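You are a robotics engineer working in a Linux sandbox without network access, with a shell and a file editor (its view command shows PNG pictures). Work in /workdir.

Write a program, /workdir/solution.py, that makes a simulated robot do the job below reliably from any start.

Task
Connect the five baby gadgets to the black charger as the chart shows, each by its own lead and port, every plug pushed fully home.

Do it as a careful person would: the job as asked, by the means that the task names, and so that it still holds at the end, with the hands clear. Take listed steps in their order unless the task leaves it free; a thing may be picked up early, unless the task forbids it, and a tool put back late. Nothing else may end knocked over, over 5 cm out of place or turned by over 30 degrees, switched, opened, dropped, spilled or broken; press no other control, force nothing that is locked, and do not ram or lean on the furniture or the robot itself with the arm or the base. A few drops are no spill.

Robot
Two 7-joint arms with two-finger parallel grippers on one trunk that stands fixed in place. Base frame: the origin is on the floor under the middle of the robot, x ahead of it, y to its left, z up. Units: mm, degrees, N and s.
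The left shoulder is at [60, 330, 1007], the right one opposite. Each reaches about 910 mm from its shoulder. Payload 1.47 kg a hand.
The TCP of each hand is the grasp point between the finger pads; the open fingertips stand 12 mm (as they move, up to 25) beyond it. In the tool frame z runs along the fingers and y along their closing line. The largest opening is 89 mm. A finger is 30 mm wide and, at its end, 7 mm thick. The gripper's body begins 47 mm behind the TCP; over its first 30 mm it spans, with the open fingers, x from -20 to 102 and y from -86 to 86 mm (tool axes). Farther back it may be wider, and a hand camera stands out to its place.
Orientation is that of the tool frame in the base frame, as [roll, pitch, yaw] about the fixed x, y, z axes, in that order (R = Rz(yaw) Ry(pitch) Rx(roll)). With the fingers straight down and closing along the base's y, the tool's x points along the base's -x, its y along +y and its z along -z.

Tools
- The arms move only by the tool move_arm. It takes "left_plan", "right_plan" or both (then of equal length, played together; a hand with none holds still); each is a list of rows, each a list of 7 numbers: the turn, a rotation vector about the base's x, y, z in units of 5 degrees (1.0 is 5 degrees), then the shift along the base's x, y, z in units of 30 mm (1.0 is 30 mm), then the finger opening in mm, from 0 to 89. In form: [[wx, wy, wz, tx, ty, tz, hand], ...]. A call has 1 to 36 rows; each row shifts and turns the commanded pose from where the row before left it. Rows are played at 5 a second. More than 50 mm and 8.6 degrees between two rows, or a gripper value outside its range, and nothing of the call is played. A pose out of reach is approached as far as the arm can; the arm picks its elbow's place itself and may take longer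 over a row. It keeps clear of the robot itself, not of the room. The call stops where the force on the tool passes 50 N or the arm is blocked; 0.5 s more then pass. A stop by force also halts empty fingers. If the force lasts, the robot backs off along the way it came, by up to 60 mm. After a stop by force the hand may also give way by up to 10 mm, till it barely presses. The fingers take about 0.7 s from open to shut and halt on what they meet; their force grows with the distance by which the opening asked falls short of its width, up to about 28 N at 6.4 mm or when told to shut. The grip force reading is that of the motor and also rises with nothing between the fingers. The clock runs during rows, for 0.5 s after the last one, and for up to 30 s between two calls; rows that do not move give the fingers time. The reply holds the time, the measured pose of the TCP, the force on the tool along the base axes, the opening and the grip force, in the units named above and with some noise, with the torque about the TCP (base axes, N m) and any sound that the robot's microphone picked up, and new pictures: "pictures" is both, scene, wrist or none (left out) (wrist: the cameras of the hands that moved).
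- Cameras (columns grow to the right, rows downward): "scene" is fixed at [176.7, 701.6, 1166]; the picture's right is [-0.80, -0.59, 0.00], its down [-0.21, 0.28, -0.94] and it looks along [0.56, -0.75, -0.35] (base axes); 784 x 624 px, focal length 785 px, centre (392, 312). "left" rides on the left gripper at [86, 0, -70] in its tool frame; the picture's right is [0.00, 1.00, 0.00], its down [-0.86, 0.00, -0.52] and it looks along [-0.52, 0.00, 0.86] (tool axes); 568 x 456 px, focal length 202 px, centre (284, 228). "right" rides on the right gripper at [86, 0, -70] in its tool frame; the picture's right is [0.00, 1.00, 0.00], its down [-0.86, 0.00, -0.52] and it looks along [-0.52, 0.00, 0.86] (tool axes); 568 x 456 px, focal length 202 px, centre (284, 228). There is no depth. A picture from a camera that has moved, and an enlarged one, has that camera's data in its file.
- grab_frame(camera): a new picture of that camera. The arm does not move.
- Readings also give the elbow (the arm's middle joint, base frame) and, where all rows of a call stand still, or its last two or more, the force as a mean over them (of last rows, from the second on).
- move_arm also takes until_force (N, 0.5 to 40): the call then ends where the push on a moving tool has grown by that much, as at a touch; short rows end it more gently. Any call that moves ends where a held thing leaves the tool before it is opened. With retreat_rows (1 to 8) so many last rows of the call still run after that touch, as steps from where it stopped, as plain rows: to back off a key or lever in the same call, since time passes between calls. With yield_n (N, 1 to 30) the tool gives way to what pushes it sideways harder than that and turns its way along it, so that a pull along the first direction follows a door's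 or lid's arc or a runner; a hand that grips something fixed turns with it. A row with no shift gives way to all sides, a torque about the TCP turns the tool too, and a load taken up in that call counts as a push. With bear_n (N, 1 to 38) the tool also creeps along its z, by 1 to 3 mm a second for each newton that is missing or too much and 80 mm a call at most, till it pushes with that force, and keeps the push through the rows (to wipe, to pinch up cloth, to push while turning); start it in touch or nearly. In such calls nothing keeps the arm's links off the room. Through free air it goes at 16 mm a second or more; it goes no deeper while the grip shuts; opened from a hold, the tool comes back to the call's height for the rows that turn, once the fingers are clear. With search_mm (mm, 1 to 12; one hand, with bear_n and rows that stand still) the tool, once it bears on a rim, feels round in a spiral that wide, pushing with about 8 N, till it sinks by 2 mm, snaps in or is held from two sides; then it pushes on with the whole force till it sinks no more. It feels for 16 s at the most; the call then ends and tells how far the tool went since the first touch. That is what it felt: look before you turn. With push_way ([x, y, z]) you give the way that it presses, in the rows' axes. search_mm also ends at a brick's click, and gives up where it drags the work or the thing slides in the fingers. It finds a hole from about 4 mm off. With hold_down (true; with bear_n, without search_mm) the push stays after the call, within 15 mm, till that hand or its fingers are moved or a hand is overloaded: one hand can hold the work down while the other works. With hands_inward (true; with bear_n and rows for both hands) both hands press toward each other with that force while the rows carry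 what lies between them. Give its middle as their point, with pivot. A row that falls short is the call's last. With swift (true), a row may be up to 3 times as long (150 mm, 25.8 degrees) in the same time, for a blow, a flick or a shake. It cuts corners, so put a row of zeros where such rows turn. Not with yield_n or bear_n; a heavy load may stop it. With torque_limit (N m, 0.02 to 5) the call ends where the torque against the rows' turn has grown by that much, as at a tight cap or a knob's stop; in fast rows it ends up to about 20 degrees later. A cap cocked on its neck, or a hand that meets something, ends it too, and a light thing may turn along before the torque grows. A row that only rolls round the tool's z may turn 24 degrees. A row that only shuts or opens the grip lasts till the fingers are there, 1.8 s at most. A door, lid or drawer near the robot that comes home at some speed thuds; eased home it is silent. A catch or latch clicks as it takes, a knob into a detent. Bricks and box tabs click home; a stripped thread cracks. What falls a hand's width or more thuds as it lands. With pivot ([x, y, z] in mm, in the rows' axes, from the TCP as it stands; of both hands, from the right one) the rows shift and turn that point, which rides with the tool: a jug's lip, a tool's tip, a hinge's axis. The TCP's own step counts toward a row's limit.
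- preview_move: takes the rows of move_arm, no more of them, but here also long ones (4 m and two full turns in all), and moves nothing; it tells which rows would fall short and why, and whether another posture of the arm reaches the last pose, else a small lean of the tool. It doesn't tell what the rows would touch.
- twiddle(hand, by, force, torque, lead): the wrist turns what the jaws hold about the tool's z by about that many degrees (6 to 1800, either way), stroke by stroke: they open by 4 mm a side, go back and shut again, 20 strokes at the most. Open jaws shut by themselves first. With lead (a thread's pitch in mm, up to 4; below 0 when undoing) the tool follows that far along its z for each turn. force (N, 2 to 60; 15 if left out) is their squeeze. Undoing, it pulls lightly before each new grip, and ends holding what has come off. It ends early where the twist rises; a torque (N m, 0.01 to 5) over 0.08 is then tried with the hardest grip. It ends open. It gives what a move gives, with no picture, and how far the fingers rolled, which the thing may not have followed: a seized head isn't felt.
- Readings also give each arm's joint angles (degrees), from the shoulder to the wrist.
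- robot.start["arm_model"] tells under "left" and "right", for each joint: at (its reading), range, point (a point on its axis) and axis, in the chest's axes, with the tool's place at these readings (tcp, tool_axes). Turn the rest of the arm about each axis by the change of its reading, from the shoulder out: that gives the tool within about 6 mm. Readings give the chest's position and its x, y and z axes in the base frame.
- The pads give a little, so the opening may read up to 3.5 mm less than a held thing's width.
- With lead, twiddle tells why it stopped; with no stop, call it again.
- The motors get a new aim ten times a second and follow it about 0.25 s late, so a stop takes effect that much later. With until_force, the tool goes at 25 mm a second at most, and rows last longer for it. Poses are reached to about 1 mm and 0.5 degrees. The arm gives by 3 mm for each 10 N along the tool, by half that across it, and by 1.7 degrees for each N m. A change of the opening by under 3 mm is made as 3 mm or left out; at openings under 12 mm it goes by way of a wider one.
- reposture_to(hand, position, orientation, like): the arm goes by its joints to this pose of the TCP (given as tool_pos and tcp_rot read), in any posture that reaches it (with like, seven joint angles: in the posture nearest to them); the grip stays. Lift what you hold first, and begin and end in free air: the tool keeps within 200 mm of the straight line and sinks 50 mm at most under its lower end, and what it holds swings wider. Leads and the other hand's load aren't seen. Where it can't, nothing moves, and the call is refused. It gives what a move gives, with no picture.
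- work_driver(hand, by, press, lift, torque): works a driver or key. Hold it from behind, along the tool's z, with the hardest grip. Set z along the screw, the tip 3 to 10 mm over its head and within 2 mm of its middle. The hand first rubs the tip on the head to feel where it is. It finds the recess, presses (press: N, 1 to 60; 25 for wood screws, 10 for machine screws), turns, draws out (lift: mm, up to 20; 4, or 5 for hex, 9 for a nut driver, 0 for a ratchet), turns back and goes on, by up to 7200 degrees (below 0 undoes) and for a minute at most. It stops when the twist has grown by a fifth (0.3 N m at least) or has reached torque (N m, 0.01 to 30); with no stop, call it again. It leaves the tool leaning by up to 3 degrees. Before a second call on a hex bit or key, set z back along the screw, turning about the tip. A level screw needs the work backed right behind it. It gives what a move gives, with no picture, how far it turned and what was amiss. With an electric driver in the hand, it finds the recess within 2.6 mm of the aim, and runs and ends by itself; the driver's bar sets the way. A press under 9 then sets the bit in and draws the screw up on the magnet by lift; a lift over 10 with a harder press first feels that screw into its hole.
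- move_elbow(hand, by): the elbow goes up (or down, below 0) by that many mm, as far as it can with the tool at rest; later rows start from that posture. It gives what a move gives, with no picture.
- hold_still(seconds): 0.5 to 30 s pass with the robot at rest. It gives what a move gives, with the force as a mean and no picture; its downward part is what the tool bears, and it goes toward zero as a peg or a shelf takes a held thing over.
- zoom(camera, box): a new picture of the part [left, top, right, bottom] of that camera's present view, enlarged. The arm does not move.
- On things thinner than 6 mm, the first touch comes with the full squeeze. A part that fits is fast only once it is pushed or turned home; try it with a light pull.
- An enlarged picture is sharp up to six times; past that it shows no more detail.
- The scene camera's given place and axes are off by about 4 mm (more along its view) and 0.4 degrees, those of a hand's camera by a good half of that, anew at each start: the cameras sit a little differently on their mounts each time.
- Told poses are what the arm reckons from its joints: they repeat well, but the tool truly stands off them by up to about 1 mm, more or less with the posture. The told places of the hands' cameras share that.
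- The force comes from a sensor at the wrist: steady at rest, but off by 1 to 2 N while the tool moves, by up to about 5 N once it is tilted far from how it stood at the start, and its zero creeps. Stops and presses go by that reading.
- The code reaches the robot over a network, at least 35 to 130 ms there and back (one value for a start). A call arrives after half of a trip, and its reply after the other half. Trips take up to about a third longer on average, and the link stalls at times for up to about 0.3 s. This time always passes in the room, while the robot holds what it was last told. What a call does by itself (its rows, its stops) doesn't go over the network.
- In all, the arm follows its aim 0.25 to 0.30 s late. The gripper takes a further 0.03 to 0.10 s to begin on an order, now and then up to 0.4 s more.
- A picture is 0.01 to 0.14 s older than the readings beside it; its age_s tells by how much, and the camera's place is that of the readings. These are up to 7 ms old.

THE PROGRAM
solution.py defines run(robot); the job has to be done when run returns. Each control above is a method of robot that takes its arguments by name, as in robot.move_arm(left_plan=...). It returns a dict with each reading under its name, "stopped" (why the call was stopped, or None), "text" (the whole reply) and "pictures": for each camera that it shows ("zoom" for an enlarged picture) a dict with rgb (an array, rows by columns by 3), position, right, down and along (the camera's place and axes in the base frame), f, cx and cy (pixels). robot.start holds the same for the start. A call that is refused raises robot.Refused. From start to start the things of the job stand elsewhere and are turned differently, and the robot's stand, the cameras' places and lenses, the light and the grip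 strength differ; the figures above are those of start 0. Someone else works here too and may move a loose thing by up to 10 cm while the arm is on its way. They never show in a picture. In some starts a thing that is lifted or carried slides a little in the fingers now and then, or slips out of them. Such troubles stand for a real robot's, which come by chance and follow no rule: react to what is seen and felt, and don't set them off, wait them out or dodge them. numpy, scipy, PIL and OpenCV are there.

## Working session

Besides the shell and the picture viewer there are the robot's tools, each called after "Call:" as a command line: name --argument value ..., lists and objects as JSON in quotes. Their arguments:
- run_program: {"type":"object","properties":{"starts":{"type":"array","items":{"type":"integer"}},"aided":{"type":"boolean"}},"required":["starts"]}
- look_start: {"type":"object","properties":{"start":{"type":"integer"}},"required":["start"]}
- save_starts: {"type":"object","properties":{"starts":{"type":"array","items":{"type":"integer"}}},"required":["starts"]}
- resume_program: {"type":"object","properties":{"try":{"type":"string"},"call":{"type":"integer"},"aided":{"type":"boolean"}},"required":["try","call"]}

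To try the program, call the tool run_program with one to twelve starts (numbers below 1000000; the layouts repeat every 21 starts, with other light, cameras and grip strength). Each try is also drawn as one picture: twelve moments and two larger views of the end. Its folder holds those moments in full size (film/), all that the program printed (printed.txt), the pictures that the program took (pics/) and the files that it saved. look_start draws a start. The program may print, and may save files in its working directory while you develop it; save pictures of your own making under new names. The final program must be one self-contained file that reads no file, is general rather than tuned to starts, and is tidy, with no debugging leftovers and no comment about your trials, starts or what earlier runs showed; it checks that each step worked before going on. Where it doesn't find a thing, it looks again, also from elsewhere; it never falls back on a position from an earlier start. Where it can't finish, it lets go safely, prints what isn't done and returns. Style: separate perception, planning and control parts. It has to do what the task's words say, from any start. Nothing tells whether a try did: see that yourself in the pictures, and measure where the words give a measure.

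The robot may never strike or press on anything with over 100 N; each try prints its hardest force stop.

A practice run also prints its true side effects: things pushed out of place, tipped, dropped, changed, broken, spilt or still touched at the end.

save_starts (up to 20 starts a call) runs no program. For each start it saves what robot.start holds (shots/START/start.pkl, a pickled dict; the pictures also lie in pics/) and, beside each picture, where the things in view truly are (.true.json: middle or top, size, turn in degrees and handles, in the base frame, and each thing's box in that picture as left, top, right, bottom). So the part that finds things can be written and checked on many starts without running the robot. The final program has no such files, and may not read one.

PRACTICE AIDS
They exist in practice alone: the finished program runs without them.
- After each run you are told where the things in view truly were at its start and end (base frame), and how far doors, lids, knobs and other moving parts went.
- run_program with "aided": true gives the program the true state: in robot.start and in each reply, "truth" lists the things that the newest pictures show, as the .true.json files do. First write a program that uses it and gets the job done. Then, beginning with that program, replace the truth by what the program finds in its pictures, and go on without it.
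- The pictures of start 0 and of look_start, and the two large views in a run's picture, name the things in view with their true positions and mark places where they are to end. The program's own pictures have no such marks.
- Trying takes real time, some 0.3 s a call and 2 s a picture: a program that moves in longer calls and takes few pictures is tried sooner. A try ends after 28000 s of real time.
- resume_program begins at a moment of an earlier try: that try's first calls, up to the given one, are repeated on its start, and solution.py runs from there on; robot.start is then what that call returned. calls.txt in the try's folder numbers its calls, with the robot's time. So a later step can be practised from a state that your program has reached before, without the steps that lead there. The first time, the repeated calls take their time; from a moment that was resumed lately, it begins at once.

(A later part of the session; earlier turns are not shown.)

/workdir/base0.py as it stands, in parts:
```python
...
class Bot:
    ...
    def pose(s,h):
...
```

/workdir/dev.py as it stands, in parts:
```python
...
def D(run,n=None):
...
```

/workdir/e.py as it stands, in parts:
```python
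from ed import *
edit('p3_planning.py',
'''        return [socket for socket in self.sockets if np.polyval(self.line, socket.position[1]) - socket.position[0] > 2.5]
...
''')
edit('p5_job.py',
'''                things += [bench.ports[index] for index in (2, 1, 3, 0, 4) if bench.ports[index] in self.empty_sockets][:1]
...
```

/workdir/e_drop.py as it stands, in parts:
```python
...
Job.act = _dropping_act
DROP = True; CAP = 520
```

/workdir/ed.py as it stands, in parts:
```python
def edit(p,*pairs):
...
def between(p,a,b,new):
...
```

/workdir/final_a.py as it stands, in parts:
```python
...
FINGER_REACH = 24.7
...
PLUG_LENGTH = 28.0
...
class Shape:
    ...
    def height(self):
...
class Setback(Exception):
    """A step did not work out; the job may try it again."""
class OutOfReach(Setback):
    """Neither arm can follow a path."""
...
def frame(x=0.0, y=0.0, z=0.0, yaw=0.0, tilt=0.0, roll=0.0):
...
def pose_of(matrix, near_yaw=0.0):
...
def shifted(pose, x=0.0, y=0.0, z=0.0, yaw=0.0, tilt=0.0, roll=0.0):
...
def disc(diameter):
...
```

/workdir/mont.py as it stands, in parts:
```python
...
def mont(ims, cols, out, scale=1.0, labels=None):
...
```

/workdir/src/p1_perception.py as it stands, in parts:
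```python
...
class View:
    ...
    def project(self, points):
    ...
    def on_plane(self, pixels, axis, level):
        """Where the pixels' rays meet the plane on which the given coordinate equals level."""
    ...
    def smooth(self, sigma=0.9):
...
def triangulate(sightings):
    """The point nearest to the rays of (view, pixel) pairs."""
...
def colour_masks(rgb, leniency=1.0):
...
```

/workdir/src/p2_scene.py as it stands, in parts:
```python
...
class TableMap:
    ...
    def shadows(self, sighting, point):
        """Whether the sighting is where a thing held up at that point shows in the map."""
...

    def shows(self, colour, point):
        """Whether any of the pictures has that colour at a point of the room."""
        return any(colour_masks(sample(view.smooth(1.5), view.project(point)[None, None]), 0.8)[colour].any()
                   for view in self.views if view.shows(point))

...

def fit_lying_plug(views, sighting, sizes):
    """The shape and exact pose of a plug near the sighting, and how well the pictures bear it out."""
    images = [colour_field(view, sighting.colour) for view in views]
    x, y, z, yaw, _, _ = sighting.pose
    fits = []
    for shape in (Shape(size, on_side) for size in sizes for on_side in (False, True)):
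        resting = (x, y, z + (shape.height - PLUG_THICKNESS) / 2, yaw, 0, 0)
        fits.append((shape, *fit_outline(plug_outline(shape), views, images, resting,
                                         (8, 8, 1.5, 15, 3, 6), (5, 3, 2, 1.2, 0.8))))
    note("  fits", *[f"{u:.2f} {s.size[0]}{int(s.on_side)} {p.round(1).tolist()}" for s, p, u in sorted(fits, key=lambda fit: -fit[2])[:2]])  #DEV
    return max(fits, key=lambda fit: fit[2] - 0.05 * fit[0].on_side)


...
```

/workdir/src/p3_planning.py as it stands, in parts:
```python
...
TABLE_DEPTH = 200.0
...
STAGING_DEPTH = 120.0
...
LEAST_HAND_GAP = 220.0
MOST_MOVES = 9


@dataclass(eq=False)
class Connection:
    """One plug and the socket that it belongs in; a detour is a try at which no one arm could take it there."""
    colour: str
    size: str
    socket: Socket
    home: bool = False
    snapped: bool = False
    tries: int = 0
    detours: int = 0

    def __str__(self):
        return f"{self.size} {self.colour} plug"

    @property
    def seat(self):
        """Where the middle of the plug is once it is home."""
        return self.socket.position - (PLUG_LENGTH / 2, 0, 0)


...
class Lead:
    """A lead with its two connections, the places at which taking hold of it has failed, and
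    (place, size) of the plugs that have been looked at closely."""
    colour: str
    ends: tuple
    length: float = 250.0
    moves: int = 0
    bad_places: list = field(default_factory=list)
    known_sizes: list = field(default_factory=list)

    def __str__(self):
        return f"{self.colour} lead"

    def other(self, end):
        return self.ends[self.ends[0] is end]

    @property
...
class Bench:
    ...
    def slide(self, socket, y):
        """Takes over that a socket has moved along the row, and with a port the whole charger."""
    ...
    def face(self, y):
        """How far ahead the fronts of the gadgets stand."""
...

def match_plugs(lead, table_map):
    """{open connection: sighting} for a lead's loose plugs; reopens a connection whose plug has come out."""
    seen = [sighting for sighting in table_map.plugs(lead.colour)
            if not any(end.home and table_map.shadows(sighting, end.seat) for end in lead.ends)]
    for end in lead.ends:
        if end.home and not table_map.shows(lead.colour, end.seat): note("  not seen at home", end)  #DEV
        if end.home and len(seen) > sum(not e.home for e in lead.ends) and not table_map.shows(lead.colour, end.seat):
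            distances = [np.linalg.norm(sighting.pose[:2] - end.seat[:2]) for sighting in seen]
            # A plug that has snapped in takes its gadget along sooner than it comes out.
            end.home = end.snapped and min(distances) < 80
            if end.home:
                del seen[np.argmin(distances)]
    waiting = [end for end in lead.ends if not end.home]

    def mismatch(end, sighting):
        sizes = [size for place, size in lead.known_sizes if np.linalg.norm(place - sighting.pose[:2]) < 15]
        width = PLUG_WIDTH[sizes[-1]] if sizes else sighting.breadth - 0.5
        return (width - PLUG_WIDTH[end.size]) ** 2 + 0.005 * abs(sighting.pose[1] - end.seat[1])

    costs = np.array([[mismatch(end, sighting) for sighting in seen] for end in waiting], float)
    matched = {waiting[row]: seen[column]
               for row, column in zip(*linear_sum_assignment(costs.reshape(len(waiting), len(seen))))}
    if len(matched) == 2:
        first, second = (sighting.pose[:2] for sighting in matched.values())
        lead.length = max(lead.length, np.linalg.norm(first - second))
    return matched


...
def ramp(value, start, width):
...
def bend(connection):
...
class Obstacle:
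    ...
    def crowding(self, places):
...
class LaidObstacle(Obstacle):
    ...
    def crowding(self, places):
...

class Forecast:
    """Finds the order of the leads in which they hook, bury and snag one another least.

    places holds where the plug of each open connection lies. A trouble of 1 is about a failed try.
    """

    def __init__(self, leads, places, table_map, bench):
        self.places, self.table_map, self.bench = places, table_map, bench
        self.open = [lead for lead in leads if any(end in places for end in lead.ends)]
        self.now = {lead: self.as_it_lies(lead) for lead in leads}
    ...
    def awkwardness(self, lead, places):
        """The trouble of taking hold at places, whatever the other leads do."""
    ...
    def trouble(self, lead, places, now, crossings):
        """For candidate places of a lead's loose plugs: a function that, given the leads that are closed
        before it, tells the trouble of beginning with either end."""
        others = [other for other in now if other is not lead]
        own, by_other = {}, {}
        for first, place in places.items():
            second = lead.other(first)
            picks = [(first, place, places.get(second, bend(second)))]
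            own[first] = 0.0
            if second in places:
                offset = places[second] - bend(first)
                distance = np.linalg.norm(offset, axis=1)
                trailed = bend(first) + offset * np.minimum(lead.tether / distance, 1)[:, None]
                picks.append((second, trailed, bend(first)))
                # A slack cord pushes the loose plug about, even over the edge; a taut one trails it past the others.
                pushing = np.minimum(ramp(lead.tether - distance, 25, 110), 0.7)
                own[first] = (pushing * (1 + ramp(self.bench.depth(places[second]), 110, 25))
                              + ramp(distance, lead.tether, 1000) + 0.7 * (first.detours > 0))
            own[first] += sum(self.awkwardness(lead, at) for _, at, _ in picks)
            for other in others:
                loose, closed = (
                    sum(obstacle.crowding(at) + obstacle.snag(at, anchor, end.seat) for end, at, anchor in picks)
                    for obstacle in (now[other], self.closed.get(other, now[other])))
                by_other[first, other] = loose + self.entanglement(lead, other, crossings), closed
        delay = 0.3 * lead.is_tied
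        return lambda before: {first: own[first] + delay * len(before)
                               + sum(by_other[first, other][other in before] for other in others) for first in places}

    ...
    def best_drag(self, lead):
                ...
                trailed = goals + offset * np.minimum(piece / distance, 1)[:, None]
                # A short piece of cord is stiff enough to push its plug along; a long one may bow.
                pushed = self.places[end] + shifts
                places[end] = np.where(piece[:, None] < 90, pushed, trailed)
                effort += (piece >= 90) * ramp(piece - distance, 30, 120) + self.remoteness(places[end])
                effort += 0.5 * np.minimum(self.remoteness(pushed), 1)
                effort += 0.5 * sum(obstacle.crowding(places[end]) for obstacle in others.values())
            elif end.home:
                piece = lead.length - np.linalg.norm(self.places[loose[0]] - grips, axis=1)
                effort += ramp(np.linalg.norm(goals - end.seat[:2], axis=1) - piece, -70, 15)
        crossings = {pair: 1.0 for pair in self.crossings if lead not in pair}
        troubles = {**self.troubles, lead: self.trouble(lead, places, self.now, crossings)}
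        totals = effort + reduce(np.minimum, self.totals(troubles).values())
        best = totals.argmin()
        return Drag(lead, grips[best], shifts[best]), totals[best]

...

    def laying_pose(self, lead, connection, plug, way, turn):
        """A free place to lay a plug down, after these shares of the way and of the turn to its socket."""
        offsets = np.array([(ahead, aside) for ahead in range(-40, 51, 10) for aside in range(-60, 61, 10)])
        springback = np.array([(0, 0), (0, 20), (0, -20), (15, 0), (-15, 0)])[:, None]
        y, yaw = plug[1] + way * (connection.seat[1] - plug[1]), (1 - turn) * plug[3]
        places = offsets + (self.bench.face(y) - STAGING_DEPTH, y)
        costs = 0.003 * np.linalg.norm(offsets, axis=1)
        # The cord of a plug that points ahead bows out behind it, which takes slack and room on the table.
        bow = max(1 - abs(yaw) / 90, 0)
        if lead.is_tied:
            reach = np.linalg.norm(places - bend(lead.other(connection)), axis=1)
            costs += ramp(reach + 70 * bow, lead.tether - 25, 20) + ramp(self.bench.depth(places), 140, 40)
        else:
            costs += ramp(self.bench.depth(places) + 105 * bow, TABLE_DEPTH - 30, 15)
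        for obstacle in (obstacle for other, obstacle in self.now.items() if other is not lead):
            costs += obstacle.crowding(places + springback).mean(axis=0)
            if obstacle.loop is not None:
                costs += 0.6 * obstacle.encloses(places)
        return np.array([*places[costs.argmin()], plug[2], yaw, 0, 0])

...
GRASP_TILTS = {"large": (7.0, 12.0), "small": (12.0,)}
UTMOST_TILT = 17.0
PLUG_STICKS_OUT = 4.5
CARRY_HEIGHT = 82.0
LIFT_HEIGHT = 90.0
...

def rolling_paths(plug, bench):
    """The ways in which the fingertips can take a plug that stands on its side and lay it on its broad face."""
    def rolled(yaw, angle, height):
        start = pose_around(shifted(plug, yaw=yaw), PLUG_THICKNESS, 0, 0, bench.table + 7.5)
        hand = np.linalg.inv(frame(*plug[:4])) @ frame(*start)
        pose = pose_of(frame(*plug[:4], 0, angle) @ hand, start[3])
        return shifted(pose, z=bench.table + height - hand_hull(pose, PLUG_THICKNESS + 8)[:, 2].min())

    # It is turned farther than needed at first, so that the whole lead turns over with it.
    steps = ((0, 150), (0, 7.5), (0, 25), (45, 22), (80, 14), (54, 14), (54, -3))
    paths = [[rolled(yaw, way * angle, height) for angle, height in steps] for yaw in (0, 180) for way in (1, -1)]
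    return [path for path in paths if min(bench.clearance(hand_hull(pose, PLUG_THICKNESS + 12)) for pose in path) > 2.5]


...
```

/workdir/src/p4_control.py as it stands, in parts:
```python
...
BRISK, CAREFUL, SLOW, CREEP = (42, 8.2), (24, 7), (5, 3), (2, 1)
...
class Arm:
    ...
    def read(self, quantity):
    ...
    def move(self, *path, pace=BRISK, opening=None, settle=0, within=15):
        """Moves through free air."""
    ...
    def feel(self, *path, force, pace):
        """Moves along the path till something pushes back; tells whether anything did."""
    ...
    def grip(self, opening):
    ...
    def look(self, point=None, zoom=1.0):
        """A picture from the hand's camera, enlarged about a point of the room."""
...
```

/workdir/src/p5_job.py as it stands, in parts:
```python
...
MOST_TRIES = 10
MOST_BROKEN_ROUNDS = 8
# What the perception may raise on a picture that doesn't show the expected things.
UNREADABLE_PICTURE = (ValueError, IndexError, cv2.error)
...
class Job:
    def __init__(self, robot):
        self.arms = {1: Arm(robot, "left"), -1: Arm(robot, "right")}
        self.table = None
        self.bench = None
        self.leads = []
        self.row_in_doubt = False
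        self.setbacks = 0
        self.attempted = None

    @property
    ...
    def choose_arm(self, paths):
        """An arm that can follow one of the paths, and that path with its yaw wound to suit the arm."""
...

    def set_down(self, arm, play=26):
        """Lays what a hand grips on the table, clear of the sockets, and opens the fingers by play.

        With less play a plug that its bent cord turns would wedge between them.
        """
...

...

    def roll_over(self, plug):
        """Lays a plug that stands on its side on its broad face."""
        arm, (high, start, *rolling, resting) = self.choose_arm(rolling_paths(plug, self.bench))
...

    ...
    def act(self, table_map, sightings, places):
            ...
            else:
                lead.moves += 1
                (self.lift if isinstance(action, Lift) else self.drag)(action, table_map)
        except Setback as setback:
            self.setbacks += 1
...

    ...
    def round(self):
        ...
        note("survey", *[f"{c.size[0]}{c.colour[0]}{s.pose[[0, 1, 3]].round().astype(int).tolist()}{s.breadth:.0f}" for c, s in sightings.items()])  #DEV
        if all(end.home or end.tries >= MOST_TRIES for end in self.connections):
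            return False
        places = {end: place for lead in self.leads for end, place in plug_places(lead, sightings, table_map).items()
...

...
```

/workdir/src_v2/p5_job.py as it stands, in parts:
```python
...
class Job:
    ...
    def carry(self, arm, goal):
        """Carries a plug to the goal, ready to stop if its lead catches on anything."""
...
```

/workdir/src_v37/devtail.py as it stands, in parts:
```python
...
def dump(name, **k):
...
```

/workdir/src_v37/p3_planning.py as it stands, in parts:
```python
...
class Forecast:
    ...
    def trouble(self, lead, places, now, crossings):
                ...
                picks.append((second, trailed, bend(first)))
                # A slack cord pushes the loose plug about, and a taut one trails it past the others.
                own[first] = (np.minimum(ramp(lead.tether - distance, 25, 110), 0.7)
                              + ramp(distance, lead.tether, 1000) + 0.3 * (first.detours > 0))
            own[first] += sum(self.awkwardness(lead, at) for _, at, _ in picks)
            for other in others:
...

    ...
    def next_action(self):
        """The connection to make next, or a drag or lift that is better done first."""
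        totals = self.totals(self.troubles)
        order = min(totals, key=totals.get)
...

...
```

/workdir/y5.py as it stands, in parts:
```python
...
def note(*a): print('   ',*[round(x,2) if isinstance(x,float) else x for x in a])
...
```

View /workdir/runs/035_start355/film.png

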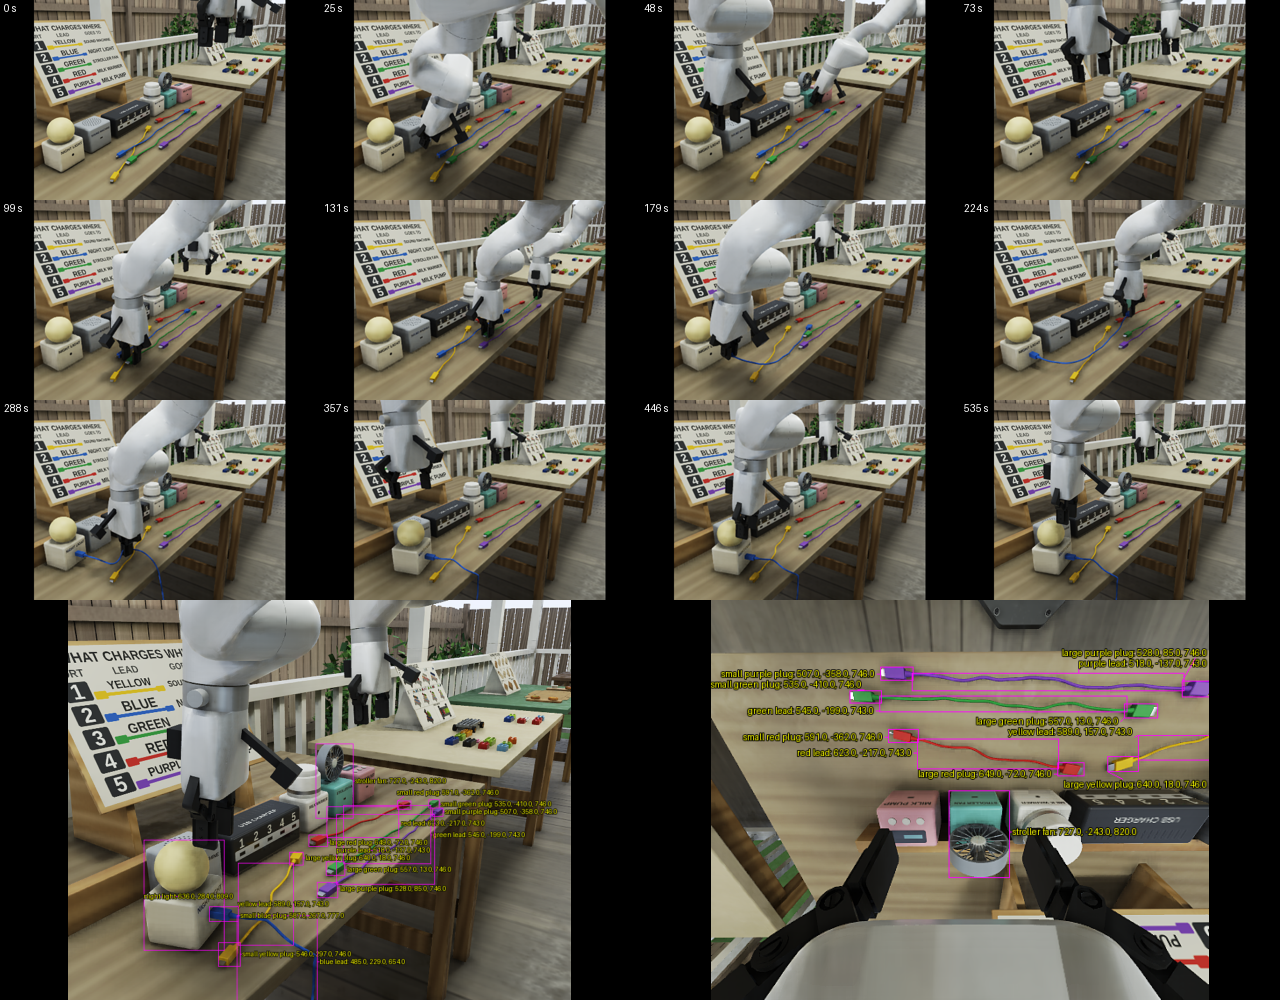

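```bash
cd /workdir && cp src_v37/p3_planning.py src/p3_planning.py && cp src_v37/p5_job.py src/p5_job.py && python - <<'E'
from ed import *
edit('p2_scene.py',
'''    def shows(self, colour, point):
''','''    def held_up(self, sighting, height):
        """Where a sighted thing is if it doesn't lie on the table but is held up at that height."""
        view = self.views[self.source[tuple((sighting.pose[:2] - self.origin).astype(int))]]
        return view.on_plane(view.project(sighting.pose[:3]), 2, height)

    def shows(self, colour, point):
''',
'''def fit_lying_plug(views,''','''def find_hanging_plug(views, colour, edge):
    """Where a plug hangs below a point of the table's edge, from pictures taken side by side; None if unclear."""
    sightings = []
    for view in views:
        scale = view.focal / view.depth(edge - (25, 0, 100))
        mask = colour_masks(view.smooth(1.0))[colour].astype(np.uint8)
        _, _, stats, centres = cv2.connectedComponentsWithStats(cv2.morphologyEx(mask, cv2.MORPH_OPEN, disc(7 * scale)))
        _, aside, up = (view.on_plane(centres + 0.5, 0, edge[0] - 25) - edge).T
        areas = stats[:, cv2.CC_STAT_AREA] / scale ** 2
        areas *= (areas < 1200) & (np.abs(aside) < 130) & (-320 < up) & (up < 10)
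        if areas.max() < 80:
            return None
        sightings.append((view, centres[areas.argmax()] + 0.5))
    point = triangulate(sightings)
    agreed = all(np.linalg.norm(view.project(point) - pixel) < 12 for view, pixel in sightings)
    return point if agreed and -120 < point[0] - edge[0] < 25 else None


def fit_lying_plug(views,''')
edit('p3_planning.py',
'''    """One plug and the socket that it belongs in; a detour is a try at which no one arm could take it there."""
''','''    """One plug and the socket that it belongs in. A detour is a try at which no one arm could take it there;
    pulled_to is where it is seen if its lead has pulled the gadget out of the row."""
''',
'''    detours: int = 0
''','''    detours: int = 0
    pulled_to: np.ndarray = None
''',
'''                # A slack cord pushes the loose plug about, and a taut one trails it past the others.
                own[first] = (np.minimum(ramp(lead.tether - distance, 25, 110), 0.7)
                              + ramp(distance, lead.tether, 1000) + 0.3 * (first.detours > 0))
''','''                # A slack cord pushes the loose plug about, even over the edge; a taut one trails it past the others.
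                pushing = np.minimum(ramp(lead.tether - distance, 25, 110), 0.7)
                own[first] = (pushing * (1 + ramp(self.bench.depth(places[second]), 110, 25))
                              + ramp(distance, lead.tether, 1000) + 0.7 * (first.detours > 0))
''',
'''class Forecast:
''','''@dataclass(eq=False)
class Fetch:
    """Taking a plug that hangs below a point of the table's edge, and laying it with one of the goal poses."""
    lead: Lead
    edge: np.ndarray
    goals: list


class Forecast:
''',
'''    def laying_pose(self, lead,''','''    def fetch(self, lead, end):
        """How a plug that hangs over the table's edge is laid back, with its cord stretched out to either side."""
        other, y = lead.other(end), self.places[end][1]
        anchor, reach = (bend(other), lead.tether - 15) if other.home else (self.places[other], lead.length - 40)
        options = []
        for side, depth in product((1, -1), range(100, 161, 15)):
            x = self.bench.face(anchor[1]) - depth
            goal = np.array([[x, anchor[1] + side * np.sqrt(reach ** 2 - (x - anchor[0]) ** 2)]])
            trouble = (self.awkwardness(lead, goal) + abs(depth - STAGING_DEPTH) / 100
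                       + 0.002 * abs(goal[0, 1] - (end.seat[1] if other.home else y))
                       + sum(obstacle.crowding(goal) for each, obstacle in self.now.items() if each is not lead))
            options.append((trouble[0], (*goal[0], self.bench.table + 45, -90 * side, 0, 0)))
        edge = np.array([self.bench.face(y) - TABLE_DEPTH, y, self.bench.table])
        return Fetch(lead, edge, [np.array(goal) for _, goal in sorted(options)])

    def laying_pose(self, lead,''',
'''        """The connection to make next, or a drag or lift that is better done first."""
''','''        """The connection to make next, or a fetch, drag or lift that is better done first."""
        for lead, end in product(self.open, self.places):
            other = lead.other(end)
            if end in lead.ends and self.bench.depth(self.places[end]) > TABLE_DEPTH + 5 and lead.fetches < MOST_FETCHES \\
                    and (other.home or other in self.places):
                return self.fetch(lead, end)
''',
'''MOST_MOVES = 9
''','''MOST_MOVES = 9
MOST_FETCHES = 4
''',
'''    moves: int = 0
''','''    moves: int = 0
    fetches: int = 0
''',
'''def rolling_paths(plug, bench):
''','''def fetching_path(plug, goal, edge):
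    """The way of a hand that leans back from the table, takes a hanging plug and brings it to the goal pose."""
    grasp = pose_of(frame(*plug, tilt=FETCH_TILT) @ frame(z=FINGER_REACH - 13))
    grasp[0] = min(grasp[0], edge[0] - 32 + 20 * (plug[2] < edge[2] - 50))
    clear = np.array([min(grasp[0], edge[0] - 50), *grasp[1:]])
    return [shifted(grasp, x=-50), grasp, clear, shifted(clear, z=edge[2] + CARRY_HEIGHT - clear[2]),
            shifted(goal, z=CARRY_HEIGHT - 45), goal]


def rolling_paths(plug, bench):
''',
'''UTMOST_TILT = 17.0
''','''UTMOST_TILT = 17.0
FETCH_TILT = 45.0
''')
between('p3_planning.py','def match_plugs(lead, table_map):','    waiting = [end','''def match_plugs(lead, table_map):
    """{open connection: sighting} for a lead's loose plugs; notes where a plug has left its seat."""
    plugs = table_map.plugs(lead.colour)
    seen = [plug for plug in plugs if not any(end.home and table_map.shadows(plug, end.seat) for end in lead.ends)]
    for end in lead.ends:
        end.pulled_to = None
        if end.home and seen and not (table_map.shows(lead.colour, end.seat)
                                      or any(table_map.shadows(plug, end.seat) for plug in plugs)):
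            one_too_many = len(seen) > sum(not each.home for each in lead.ends)
            places = np.array([table_map.held_up(plug, end.seat[2]) for plug in seen])
            distances = np.linalg.norm(places - end.seat, axis=1)
            note("  not seen at home", end, places, distances)  #DEV
            # A plug that has snapped in takes its gadget along sooner than it comes out.
            if end.snapped and distances.min() < (120 if one_too_many else 60):
                end.pulled_to = places[distances.argmin()]
                del seen[distances.argmin()]
            elif one_too_many:
                end.home = False
''')
edit('p5_job.py',
'''    def roll_over(self, plug):
''','''    def fetch(self, fetch):
        """Takes a plug that hangs in front of the table, and lays it back on it."""
        self.attempted = fetch.edge[:2]
        guess = fetch.edge - (25, 0, 100)
        paths = [fetching_path(guess, goal, fetch.edge) for goal in fetch.goals]
        arm, path = self.choose_first(paths)
        turn = path[0][3]
        lookout = np.array([*(fetch.edge + (-110, 0, 30)), turn, FETCH_TILT, 0])
        note("pick", "Fetch", fetch.lead.colour, arm.name, fetch.edge, path[-1])  #DEV
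        arm.move(shifted(lookout, z=150))
        views = []
        for aside in (-45, 45):
            arm.move(shifted(lookout, y=aside), settle=2)
            views.append(arm.look(guess, 1.3))
        plug = find_hanging_plug(views, fetch.lead.colour, fetch.edge)
        dump("hanging", views=views, colour=fetch.lead.colour, edge=fetch.edge); note("  hanging", plug)  #DEV
        try:
            if plug is None:
                raise Setback("its plug is not to be seen below the table's edge")
            before, grasp, *onward = (shifted(pose, yaw=turn) for pose in
                                      fetching_path(plug, shifted(path[-1], yaw=-turn), fetch.edge))
            arm.move(before, opening=50)
            arm.feel(grasp, force=3, pace=SLOW)
            dump("fetching", view=arm.look())  #DEV
            arm.grip(0)
            note("  took", arm.width)  #DEV
            if arm.width < 1:
                raise Setback("the fingers missed the hanging plug")
            carry({arm: onward})
        except Setback:
            arm.grip(50)
            arm.move(shifted(arm.pose, x=min(lookout[0] - arm.pose[0], 0)), shifted(lookout, z=150), within=np.inf)
            raise
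        dump("fetched", view=arm.look())  #DEV
        self.set_down(arm)

    def roll_over(self, plug):
''',
'''    def set_down(self, arm, play=26):
''','''    def choose_first(self, paths):
        """As choose_arm, for the first of the paths that an arm can follow."""
        for path in paths:
            try:
                return self.choose_arm([path])
            except OutOfReach:
                continue
        raise OutOfReach("neither arm reaches it")

    def set_down(self, arm, play=26):
''',
'''            else:
                lead.moves += 1
''','''            elif isinstance(action, Fetch):
                lead.fetches += 1
                self.fetch(action)
            else:
                lead.moves += 1
''',
'''        if all(end.home or end.tries >= MOST_TRIES for end in self.connections):
''','''        for end in self.connections:
            if end.pulled_to is not None and end.tries < MOST_TRIES:
                end.tries += 1
                self.seat(end.pulled_to + (PLUG_LENGTH / 2, 0, 0))
                self.bench.slide(end.socket, end.pulled_to[1])
                return True
        if all(end.home or end.tries >= MOST_TRIES for end in self.connections):
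''')
E
head -3 runs/035_start355/calls.txt; cut -d' ' -f1 runs/035_start355/states.txt | tr '\n' ' '; grep -n "" runs/035_start355/calls.txt | sed -n '150,158p;178,184p'
```

```text
1 2.6 s reposture_to
2 5.3 s reposture_to
3 6.3 s move_arm
0 22 48 70 83 95 108 120 133 145 158 171 183 195 150:150 223.6 s move_arm
151:151 230.7 s move_arm
152:152 237.8 s move_arm
153:153 239.0 s move_arm
154:154 240.1 s move_arm
155:155 241.3 s move_arm
156:156 247.3 s move_arm
157:157 254.4 s reposture_to
158:158 256.5 s move_arm
178:178 290.3 s move_arm
179:179 291.6 s move_arm
180:180 292.6 s move_arm
181:181 293.8 s move_arm
182:182 298.1 s move_arm
183:183 298.1 s zoom
184:184 298.2 s zoom
```

```bash
cd /workdir && sed -i 's/^DROP = True; CAP = 520/DROP = True; CAP = 480; _DROPPED.add("blue")/' e_drop.py && python build.py 035_start355 22 e_drop.py
```

```text
2456 lines
```

Call:
resume_program --try "035_start355" --call 155

```text
start 355: the program ran to its end; ended at 503 s after 168 calls; force stops 0; side effects: none; picture: runs/036_start355/film.png
truly, at the start (base frame, mm): yellow lead middle [594.0, 155.0, 743.0]; large yellow plug middle [641.0, 15.0, 746.0], turned -162.0 degrees; small yellow plug middle [548.0, 294.0, 746.0], turned 18.0 degrees; blue lead middle [603.0, -10.0, 743.0]; large blue plug middle [601.0, -222.0, 746.0], turned 179.0 degrees; small blue plug middle [606.0, 202.0, 746.0], turned -3.0 degrees; green lead middle [562.0, -3.0, 743.0]; large green plug middle [560.0, 209.0, 746.0], turned 1.0 degrees; small green plug middle [565.0, -215.0, 746.0], turned -179.0 degrees; red lead middle [623.0, -217.0, 743.0]; large red plug middle [649.0, -72.0, 746.0], turned -10.0 degrees; small red plug middle [591.0, -362.0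, 746.0], turned 166.0 degrees; purple lead middle [518.0, -137.0, 743.0]; large purple plug middle [528.0, 85.0, 746.0], turned -3.0 degrees; small purple plug middle [507.0, -358.0, 746.0], turned 177.0 degrees; stroller fan middle [726.0, -243.0, 820.0], turned -90.0 degrees
truly, at the end (base frame, mm): yellow lead middle [593.0, 156.0, 743.0]; large yellow plug middle [640.0, 16.0, 746.0], turned -162.0 degrees; small yellow plug middle [548.0, 295.0, 746.0], turned 18.0 degrees; blue lead middle [566.0, 410.0, 742.0]; small blue plug middle [713.0, 359.0, 777.0], turned -174.0 degrees; green lead middle [545.0, -199.0, 743.0]; large green plug middle [557.0, 13.0, 746.0], turned -3.0 degrees; small green plug middle [535.0, -410.0, 746.0], turned 177.0 degrees; red lead middle [623.0, -217.0, 743.0]; large red plug middle [649.0, -72.0, 746.0], turned -10.0 degrees; small red plug middle [591.0, -362.0, 746.0], turned 166.0 degrees; purple lead middle [518.0, -137.0, 743.0]; large purple plug middle [528.0, 85.0, 746.0], turned -3.0 degrees; small purple plug middle [507.0, -358.0, 746.0], turned 177.0 degrees; milk warmer middle [727.0, -134.0, 806.0], turned -90.0 degrees; stroller fan middle [727.0, -243.0, 820.0], turned -90.0 degrees
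blue lead: the left hand did not get where it should
blue lead: the left hand did not get where it should
blue lead: the left hand did not get where it should
blue lead: the left hand did not get where it should
```

```bash
cd /workdir; r=$(ls -d runs/036*); grep -v "adv\|held\|fits" $r/log.txt | cut -c1-240 | head -60
```

```text
[0 0s] == checkpoint
[2 254s]   reposture left [   5.7    4.8    6.   103.3    0.5   77.  -168.5] 254.4
[7 256s]     dump 1 survey
[7 256s] survey ly[641, 16, -72]19 sy[549, 295, 107]15 lg[557, 9, 89]18 sg[536, -412, -93]14 lr[650, -74, 79]18 sr[593, -362, -104]15 lp[529, 82, 85]18 sp[508, -360, -95]14
[7 256s]   hidden large blue plug [472.2 299.1]
[9 259s] pick Fetch blue left [489.9 299.1 739.8] [589.9 -14.9 784.8  90.    0.    0. ]
[14 266s]     dump 2 hanging
[14 266s]   hanging [451.5 313.  523.5]
[15 268s]   short left [393.2 313.  531.8   0.   45.    0. ] [ -9.5  23.3 174.3   0.3  -0.1   0. ] None [ 0.  -0.2  0.1] [  70.6  -68.7 -126.7  166.  -175.1   47.8  -88.8]
[16 269s]   short left [393.2 313.  531.8   0.   45.    0. ] [ -9.3  22.2 172.4   0.2  -0.1   0.1] None [-0.1 -0.3  0.3] [  61.4  -80.2 -131.9  166.1 -175.3   49.2 -105. ]
[18 272s] PRINT blue lead: the left hand did not get where it should
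[18 272s] == checkpoint
[20 277s]   reposture left [   7.1    4.6    4.4  103.7    0.7   76.6 -168.7] 277.2
[25 279s]     dump 3 survey
[25 279s] survey ly[641, 17, -71]22 sy[550, 294, 107]15 lg[558, 9, 86]18 sg[537, -412, -93]14 lr[650, -74, 78]19 sr[593, -362, -103]16 lp[529, 82, 89]18 sp[508, -360, -94]14
[25 279s]   hidden large blue plug [470.2 305.1]
[27 282s] pick Fetch blue left [489.9 305.1 739.8] [589.9 -14.9 784.8  90.    0.    0. ]
[32 288s]     dump 4 hanging
[32 288s]   hanging [451.6 313.  523.2]
[33 290s]   short left [393.4 313.  531.5   0.   45.    0. ] [ -9.6  26.  174.    0.   -0.1   0.1] None [ 0.5 -0.8  0.5] [  67.9  -71.2 -127.8  165.7 -175.2   47.2  -93.1]
[34 291s]   short left [393.4 313.  531.5   0.   45.    0. ] [ -8.7  26.3 171.4   0.   -0.    0. ] None [ 0.2 -0.5  0. ] [  59.9  -81.1 -132.5  165.5 -175.3   48.  -107.1]
[36 294s] PRINT blue lead: the left hand did not get where it should
[36 294s] == checkpoint
[38 299s]   reposture left [   7.6    4.7    4.1  103.4    0.6   76.7 -168.6] 299.2
[43 301s]     dump 5 survey
[43 301s] survey ly[642, 16, -72]19 sy[549, 295, 108]15 lg[558, 10, 86]18 sg[536, -412, -94]14 lr[650, -76, 80]19 sr[593, -362, -105]14 lp[529, 83, 87]18 sp[508, -360, -94]15
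[43 301s]   hidden large blue plug [473.2 296.1]
[44 301s] pick Fetch blue left [489.9 296.1 739.8] [589.9 -14.9 784.8  90.    0.    0. ]
[49 310s]     dump 6 hanging
[49 310s]   hanging [451.3 313.  523.4]
[50 312s]   short left [393.  313.  531.7   0.   45.    0. ] [ -9.   19.7 169.8   0.   -0.3   0. ] None [-0.2 -0.2  0.1] [  64.6  -77.9 -131.   165.7 -175.5   49.4 -100.9]
[51 313s]   short left [393.  313.  531.7   0.   45.    0. ] [ -7.3  19.6 165.5  -0.1  -0.7  -0.3] None [ 0.2 -0.2  0. ] [  65.   -78.9 -131.5  164.9 -175.1   49.4 -101.5]
[53 316s] PRINT blue lead: the left hand did not get where it should
[53 316s] == checkpoint
[55 321s]   reposture left [   8.     4.9    3.6  103.2    0.6   77.  -168.6] 320.9
[60 323s]     dump 7 survey
[60 323s] survey ly[641, 16, -71]19 sy[549, 295, 106]15 lg[558, 9, 86]18 sg[536, -411, -93]14 lr[650, -74, 79]19 sr[593, -363, -104]15 lp[529, 82, 86]18 sp[508, -360, -95]14
[60 323s]   hidden large blue plug [472.2 299.1]
[62 326s] pick Fetch blue left [489.9 299.1 739.8] [589.9 -14.9 784.8  90.    0.    0. ]
[67 333s]     dump 8 hanging
[67 333s]   hanging [451.  313.1 524.5]
[68 335s]   short left [392.7 313.1 532.7   0.   45.    0. ] [ -9.2  22.6 174.5   0.   -0.    0. ] None [ 0.3 -0.3  0.2] [  73.4  -64.8 -125.3  165.9 -175.3   47.   -83.5]
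[69 336s]   short left [392.7 313.1 532.7   0.   45.    0. ] [ -7.8  22.5 171.6  -0.1  -0.1   0.1] None [ 0.  -0.3  0.1] [  66.   -74.9 -129.3  165.8 -175.2   48.3  -97.4]
[71 339s] PRINT blue lead: the left hand did not get where it should
[71 339s] == checkpoint
[73 344s]   reposture left [   8.5    4.7    3.2  103.4    0.5   76.9 -168.6] 343.8
[78 346s]     dump 9 survey
[78 346s] survey ly[641, 18, -70]22 sy[550, 294, 108]15 lg[558, 9, 88]18 sg[537, -412, -92]14 lr[650, -73, 78]19 sr[593, -363, -100]16 lp[529, 82, 87]18 sp[508, -360, -94]14
[78 346s]   hidden large blue plug [470.2 305.1]
[78 346s] order [9.2] b:l7.3 y:l1.0/s1.4 r:l0.7/s1.2 g:l0.1/s1.2 p:l0.9/s0.1
[78 346s]   options Dy9.14 Db3.25 Dr9.24
[79 346s] pick Drag blue left [576.2 320.1] [ 45 120] [571.1 317.8 764.5 361.3   0.    0. ]
[85 368s]   touch True 0.47 0.5 [0.1 0.  0.2] Grasp(pose=array([570.6, 315.8, 764.5, 361.3,   0. ,   0. ]), opening=np.float64(9.0), cost=np.float64(3.0180339887498953), over_cord=np.False_)
[87 370s]   took 2.5
[95 384s] == checkpoint
[100 387s]     dump 10 survey
[100 387s]   not seen at home small blue plug [[665.5 373.6 777. ]] [58.1]
[100 387s] survey ly[641, 18, -71]22 sy[550, 294, 108]15 lg[559, 10, 86]18 sg[537, -412, -93]14 lr[650, -74, 78]19 sr[593, -362, -102]16 lp[529, 82, 88]18 sp[508, -360, -94]14
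[102 395s]   seat [679.5 373.6 777. ] [682.6 380.2 793.7 359.5  25.3  -0.9] [0.4 0.4 0.1]
[105 400s] == checkpoint
```

```bash
cd /workdir && python - <<'E'
from ed import *
between('p3_planning.py','def fetching_path(','def rolling_paths','''def fetching_path(plug, goal, edge):
    """The way of a hand that leans back from the table, takes a hanging plug and brings it to the goal pose."""
    grasp = pose_of(frame(*plug, tilt=FETCH_TILT) @ frame(z=FINGER_REACH - 13))
    grasp[0] = min(grasp[0], edge[0] - 32 + 20 * (plug[2] < edge[2] - 50))
    clear = np.array([min(grasp[0], edge[0] - 50), *grasp[1:]])
    above = np.array([*clear[:2], edge[2] + CARRY_HEIGHT, 0, 5, 0])
    return [shifted(grasp, x=-32), grasp, clear, above, shifted(goal, z=above[2] - goal[2]), goal]


''')
edit('p3_planning.py','FETCH_TILT = 45.0','FETCH_TILT = 32.0',
'self.bench.table + 45, -90 * side, 0, 0)','self.bench.table + 50, -90 * side, -20, 0)',
'''                piece = lead.length - np.linalg.norm(self.places[loose[0]] - grips, axis=1)
''','''                piece = np.minimum(lead.length - np.linalg.norm(self.places[loose[0]] - grips, axis=1),
                                   1.25 * np.linalg.norm(end.seat[:2] - grips, axis=1) + 20)
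''')
edit('p5_job.py',
'''        lookout = np.array([*(fetch.edge + (-110, 0, 30)), turn, FETCH_TILT, 0])
''','''        lookout = np.array([*(fetch.edge + (-70, 0, 10)), turn, 15, 0])
''',
'''        arm.move(shifted(lookout, z=150))
''','''        arm.move(shifted(lookout, z=150, tilt=-10))
''',
'''shifted(lookout, z=150), within=np.inf)''','''shifted(lookout, z=150, tilt=-10), within=np.inf)''',
'''            if end.pulled_to is not None and end.tries < MOST_TRIES:
                end.tries += 1
''','''            if end.pulled_to is not None and self.reseatings < MOST_RESEATINGS:
                self.reseatings += 1
''',
'''        self.setbacks = 0
''','''        self.setbacks = 0
        self.reseatings = 0
''',
'''MOST_BROKEN_ROUNDS = 8
''','''MOST_RESEATINGS = 4
MOST_BROKEN_ROUNDS = 8
''')
E
python - <<'E'
exec(open('dev.py').read())
d=D('036_start355',2); mont([up(v) for v in d['views']],2,'v/b.png',1,['',''])
E
python build.py 035_start355 22 e_drop.py
```

```text
2459 lines
```

Call:
resume_program --try "035_start355" --call 155

```text
start 355: the program ran to its end; ended at 503 s after 182 calls; force stops 1, the hardest at 57 N; side effects: none; picture: runs/037_start355/film.png
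truly, at the start (base frame, mm): yellow lead middle [594.0, 155.0, 743.0]; large yellow plug middle [641.0, 15.0, 746.0], turned -162.0 degrees; small yellow plug middle [548.0, 294.0, 746.0], turned 18.0 degrees; blue lead middle [603.0, -10.0, 743.0]; large blue plug middle [601.0, -222.0, 746.0], turned 179.0 degrees; small blue plug middle [606.0, 202.0, 746.0], turned -3.0 degrees; green lead middle [562.0, -3.0, 743.0]; large green plug middle [560.0, 209.0, 746.0], turned 1.0 degrees; small green plug middle [565.0, -215.0, 746.0], turned -179.0 degrees; red lead middle [623.0, -217.0, 743.0]; large red plug middle [649.0, -72.0, 746.0], turned -10.0 degrees; small red plug middle [591.0, -362.0, 746.0], turned 166.0 degrees; purple lead middle [518.0, -137.0, 743.0]; large purple plug middle [528.0, 85.0, 746.0], turned -3.0 degrees; small purple plug middle [507.0, -358.0, 746.0], turned 177.0 degrees; stroller fan middle [726.0, -243.0, 820.0], turned -90.0 degrees
truly, at the end (base frame, mm): yellow lead middle [591.0, 155.0, 743.0]; large yellow plug middle [640.0, 16.0, 746.0], turned -161.0 degrees; small yellow plug middle [548.0, 295.0, 746.0], turned 16.0 degrees; blue lead middle [497.0, 150.0, 696.0]; large blue plug middle [467.0, 162.0, 510.0], turned 36.0 degrees; small blue plug middle [612.0, 143.0, 780.0], turned -22.0 degrees; green lead middle [545.0, -199.0, 743.0]; large green plug middle [557.0, 13.0, 746.0], turned -3.0 degrees; small green plug middle [535.0, -410.0, 746.0], turned 177.0 degrees; red lead middle [623.0, -217.0, 743.0]; large red plug middle [649.0, -72.0, 746.0], turned -10.0 degrees; small red plug middle [591.0, -362.0, 746.0], turned 166.0 degrees; purple lead middle [518.0, -137.0, 743.0]; large purple plug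 middle [528.0, 85.0, 746.0], turned -3.0 degrees; small purple plug middle [507.0, -358.0, 746.0], turned 177.0 degrees; night light middle [632.0, 192.0, 810.0], turned -23.0 degrees
blue lead: its lead caught on something
the left hand did not get where it should
blue lead: its lead caught on something
not all sockets were found again
blue lead: it is no longer where it was
blue lead: it is no longer where it was
blue lead: its lead caught on something
not all sockets were found again
```

```bash
cd /workdir; r=$(ls -d runs/037*); grep -v "adv\|held\|fits" $r/log.txt | cut -c1-240 | head -70
```

```text
[0 0s] == checkpoint
[2 254s]   reposture left [   5.7    4.8    6.   103.3    0.5   77.  -168.5] 254.4
[7 256s]     dump 1 survey
[7 256s] survey ly[641, 16, -72]19 sy[549, 295, 108]15 lg[557, 9, 86]18 sg[536, -412, -93]14 lr[650, -74, 79]18 sr[593, -362, -104]15 lp[529, 82, 85]18 sp[508, -360, -94]15
[7 256s]   hidden large blue plug [472.2 299.1]
[9 259s] pick Fetch blue left [489.9 299.1 739.8] [589.9 -14.9 789.8  90.  -20.    0. ]
[14 266s]     dump 2 hanging
[14 266s]   hanging [470.9 308.9 729.8]
[17 270s]     dump 3 fetching
[18 271s]   took 2.9
[21 288s]   carry stopped [554.6  61.9 821.9  69.  -14.   -0.2] [ 0.   0.5 -0.3] 2.9 stopped in row 14 (left hand): the force on the tool changed by as much as was asked; the commanded pose now lies on the row's line, as far along as the to
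[22 292s]   carry stopped [586.7  -8.1 821.4  88.2 -19.3   0.1] [-0.2  0.5 -0.3] 2.9 stopped in row 4 (left hand): the force on the tool changed by as much as was asked; the commanded pose now lies on the row's line, as far along as the too
[25 300s] PRINT blue lead: its lead caught on something
[25 300s] == checkpoint
[27 303s]   reposture left [   6.     4.6    5.5  103.5    0.7   76.7 -168.9] 303.4
[37 318s] sockets ('f', [681.3, 175.8, 777.4]) ('p', [690.9, 107.0, 776.0]) ('p', [690.6, 68.8, 776.3]) ('p', [690.5, 30.7, 776.4]) ('p', [691.5, -7.2, 775.8]) ('p', [690.7, -45.4, 776.4]) ('r', [690.3, -135.3, 776.9]) ('f', [689.9, -244.3,
[37 318s]     dump 4 row
[39 322s]   short left [639.3 175.8 788.8   0.   25.    0. ] [-19.3  -4.3  91.6  -0.1   2.1   0. ] stopped in row 8 (left hand): the force on the tool passed its limit at 57 N (the readings [-1.4 -1.1  1.9] [ -20.9   18.7   37.7  121.5  -47
[39 322s] PRINT the left hand did not get where it should
[40 323s]   short left [608.6 171.5 902.7  -0.1  27.1   0. ] [ 0.1  3.3 -1.2 -0.1 -0.2  0.2] None [ 0.3 -0.2  0.3] [ -24.3   14.1   41.4  123.9  -41.2   24.2 -131.4]
[41 324s] == checkpoint
[46 327s]     dump 5 survey
[46 327s]   not seen at home small blue plug [[648.7 126.8 777. ]] [191.6]
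[46 327s] survey ly[642, 15, -70]19 sy[550, 295, 106]15 lb[659, 121, 89]17 lg[558, 10, 85]18 sg[537, -412, -92]14 lr[650, -76, 82]19 sr[593, -362, -105]14 lp[529, 83, 88]18 sp[508, -360, -93]15
[46 327s] order [3.6] b:l1.4 y:l1.4/s1.6 r:l0.6/s1.1 g:l0.1/s1.2 p:l0.9/s0.1 b>y b>p
[46 327s]   options Db3.01 Dr3.72
[47 327s] pick Drag blue left [592.2  48.9] [-45  80] [598.4  50.1 764.5 182.8   0.    0. ]
[52 343s]   touch True 0.57 0.5 [0.  0.2 0.7] Grasp(pose=array([597.8,  63.1, 764.5, 189.6,   0. ,   0. ]), opening=np.float64(16.0), cost=np.float64(0.0), over_cord=np.False_)
[54 345s]   took 2.5
[57 352s]   carry stopped [558.4 133.  785.7 189.1  -0.3  -0.3] [ 0.2 -0.7 -0.1] 2.5 stopped in row 4 (left hand): the force on the tool changed by as much as was asked; the commanded pose now lies on the row's line, as far along as the too
[58 353s]   carry stopped [558.2 135.2 786.  189.2  -0.5   0. ] [ 0.7 -1.4  0.4] 2.5 stopped in row 1 (left hand): the force on the tool changed by as much as was asked; the commanded pose now lies on the row's line, as far along as the too
[59 355s] PRINT blue lead: its lead caught on something
[64 361s] == checkpoint
[73 372s] sockets ('p', [690.4, 106.8, 776.6]) ('p', [690.3, 68.8, 776.8]) ('p', [690.1, 30.5, 776.9]) ('p', [690.9, -7.3, 776.2]) ('p', [689.9, -45.4, 776.9]) ('r', [689.6, -135.1, 777.3]) ('f', [690.2, -244.2, 776.5]) ('f', [690.5, -354.4
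[73 372s]     dump 6 row
[82 380s] sockets ('p', [690.4, 106.7, 776.6]) ('p', [690.0, 68.7, 776.8]) ('p', [690.1, 30.7, 776.7]) ('p', [690.8, -7.3, 776.2]) ('p', [690.9, -45.2, 776.1]) ('r', [690.4, -135.3, 776.4]) ('f', [690.4, -244.4, 776.6]) ('f', [690.5, -354.6
[82 380s]     dump 7 row
[91 388s] sockets ('p', [690.5, 107.1, 776.8]) ('p', [690.0, 69.1, 777.1]) ('p', [690.7, 30.8, 776.3]) ('p', [690.7, -7.3, 776.3]) ('p', [691.2, -45.3, 776.0]) ('r', [690.4, -135.2, 776.5]) ('f', [690.0, -244.3, 777.0]) ('f', [689.6, -354.5
[91 388s]     dump 8 row
[100 395s] sockets ('p', [689.1, 106.1, 777.7]) ('p', [690.6, 68.7, 776.5]) ('p', [698.0, 31.1, 771.3]) ('p', [690.3, -7.4, 776.8]) ('p', [690.3, -45.5, 776.6]) ('r', [690.0, -135.4, 776.5]) ('f', [690.3, -354.7, 776.7])
[100 395s]     dump 9 row
[100 395s] PRINT not all sockets were found again
[100 395s] == checkpoint
[102 401s]   reposture left [   8.7    3.8    3.1  104.5    0.6   76.8 -168.5] 400.9
[107 403s]     dump 10 survey
[107 403s]   not seen at home small blue plug [[626.3 125.3 777. ]] [197.5]
[107 403s] survey ly[641, 17, -70]22 sy[550, 294, 106]15 lb[637, 108, 110]17 lg[558, 9, 91]18 sg[537, -412, -93]14 lr[650, -74, 79]19 sr[593, -363, -102]15 lp[529, 82, 86]17 sp[508, -360, -94]14
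[107 403s] order [2.4] b:l0.1 y:l1.4/s1.6 r:l0.6/s1.1 g:l0.1/s1.2 p:l0.9/s0.1 b>y
[107 403s]   options Dr2.50
[109 410s] pick large blue plug left 0.0  tilt 7.0
[111 415s]     dump 11 lost
[111 415s] PRINT blue lead: it is no longer where it was
[113 417s] == checkpoint
[118 422s]     dump 12 survey
[118 422s]   not seen at home small blue plug [[627.1 132.3 777. ]] [190.5]
[118 422s] survey ly[641, 16, -70]19 sy[549, 295, 105]15 lb[635, 127, 79]17 lg[558, 10, 85]18 sg[536, -412, -93]15 lr[650, -76, 80]20 sr[593, -362, -105]14 lp[529, 83, 87]18 sp[508, -360, -94]15
[118 422s] order [2.8] b:l0.6 y:l1.4/s1.6 r:l0.6/s1.1 g:l0.1/s1.2 p:l0.9/s0.1 b>y
[118 422s]   options Dr2.93
[119 422s] pick large blue plug left 0.0  tilt 7.0
[121 431s]     dump 13 lost
[121 431s] PRINT blue lead: it is no longer where it was
[123 433s] == checkpoint
[128 436s]     dump 14 survey
[128 436s]   not seen at home small blue plug [[626.6 128.9 777. ]] [193.9]
[128 436s] survey ly[642, 15, -71]19 sy[549, 295, 105]15 lb[635, 117, 83]18 lg[558, 9, 88]18 sg[537, -412, -93]14 lr[651, -73, 79]19 sr[593, -362, -103]15 lp[529, 82, 88]18 sp[508, -360, -94]15
[128 436s] order [3.8] b:l1.5 y:l1.4/s1.6 r:l0.7/s1.2 g:l0.1/s1.2 p:l0.9/s0.1 b>y
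[128 436s]   options Db3.20 Dr3.90
[129 436s] pick Drag blue left [576.2 104.9] [-30  80] [581.8 105.5 764.5 170.2   0.    0. ]
[134 452s]   touch True 0.77 0.53 [ 0.1 -0.2  0.7] Grasp(pose=array([581.6, 102.5, 764.5, 134.3,   0. ,   0. ]), opening=np.float64(16.0), cost=np.float64(0.0), over_cord=np.False_)
[136 454s]   took 3.6
```

```bash
cd /workdir && python - <<'E'
exec(open('dev.py').read())
ims=[]
for r in ('036_start355','037_start355'):
    d=D(r,2)
    for v in d['views']:
        m=colour_masks(v.smooth(1.0))['blue']; a=up(v); ims+=[a]; b=a.copy()//2; b[m[::-1,::-1]]=255; ims.append(b)
mont(ims,4,'v/a.png',0.7,['']*8)
E
```

```text
(no output)
```

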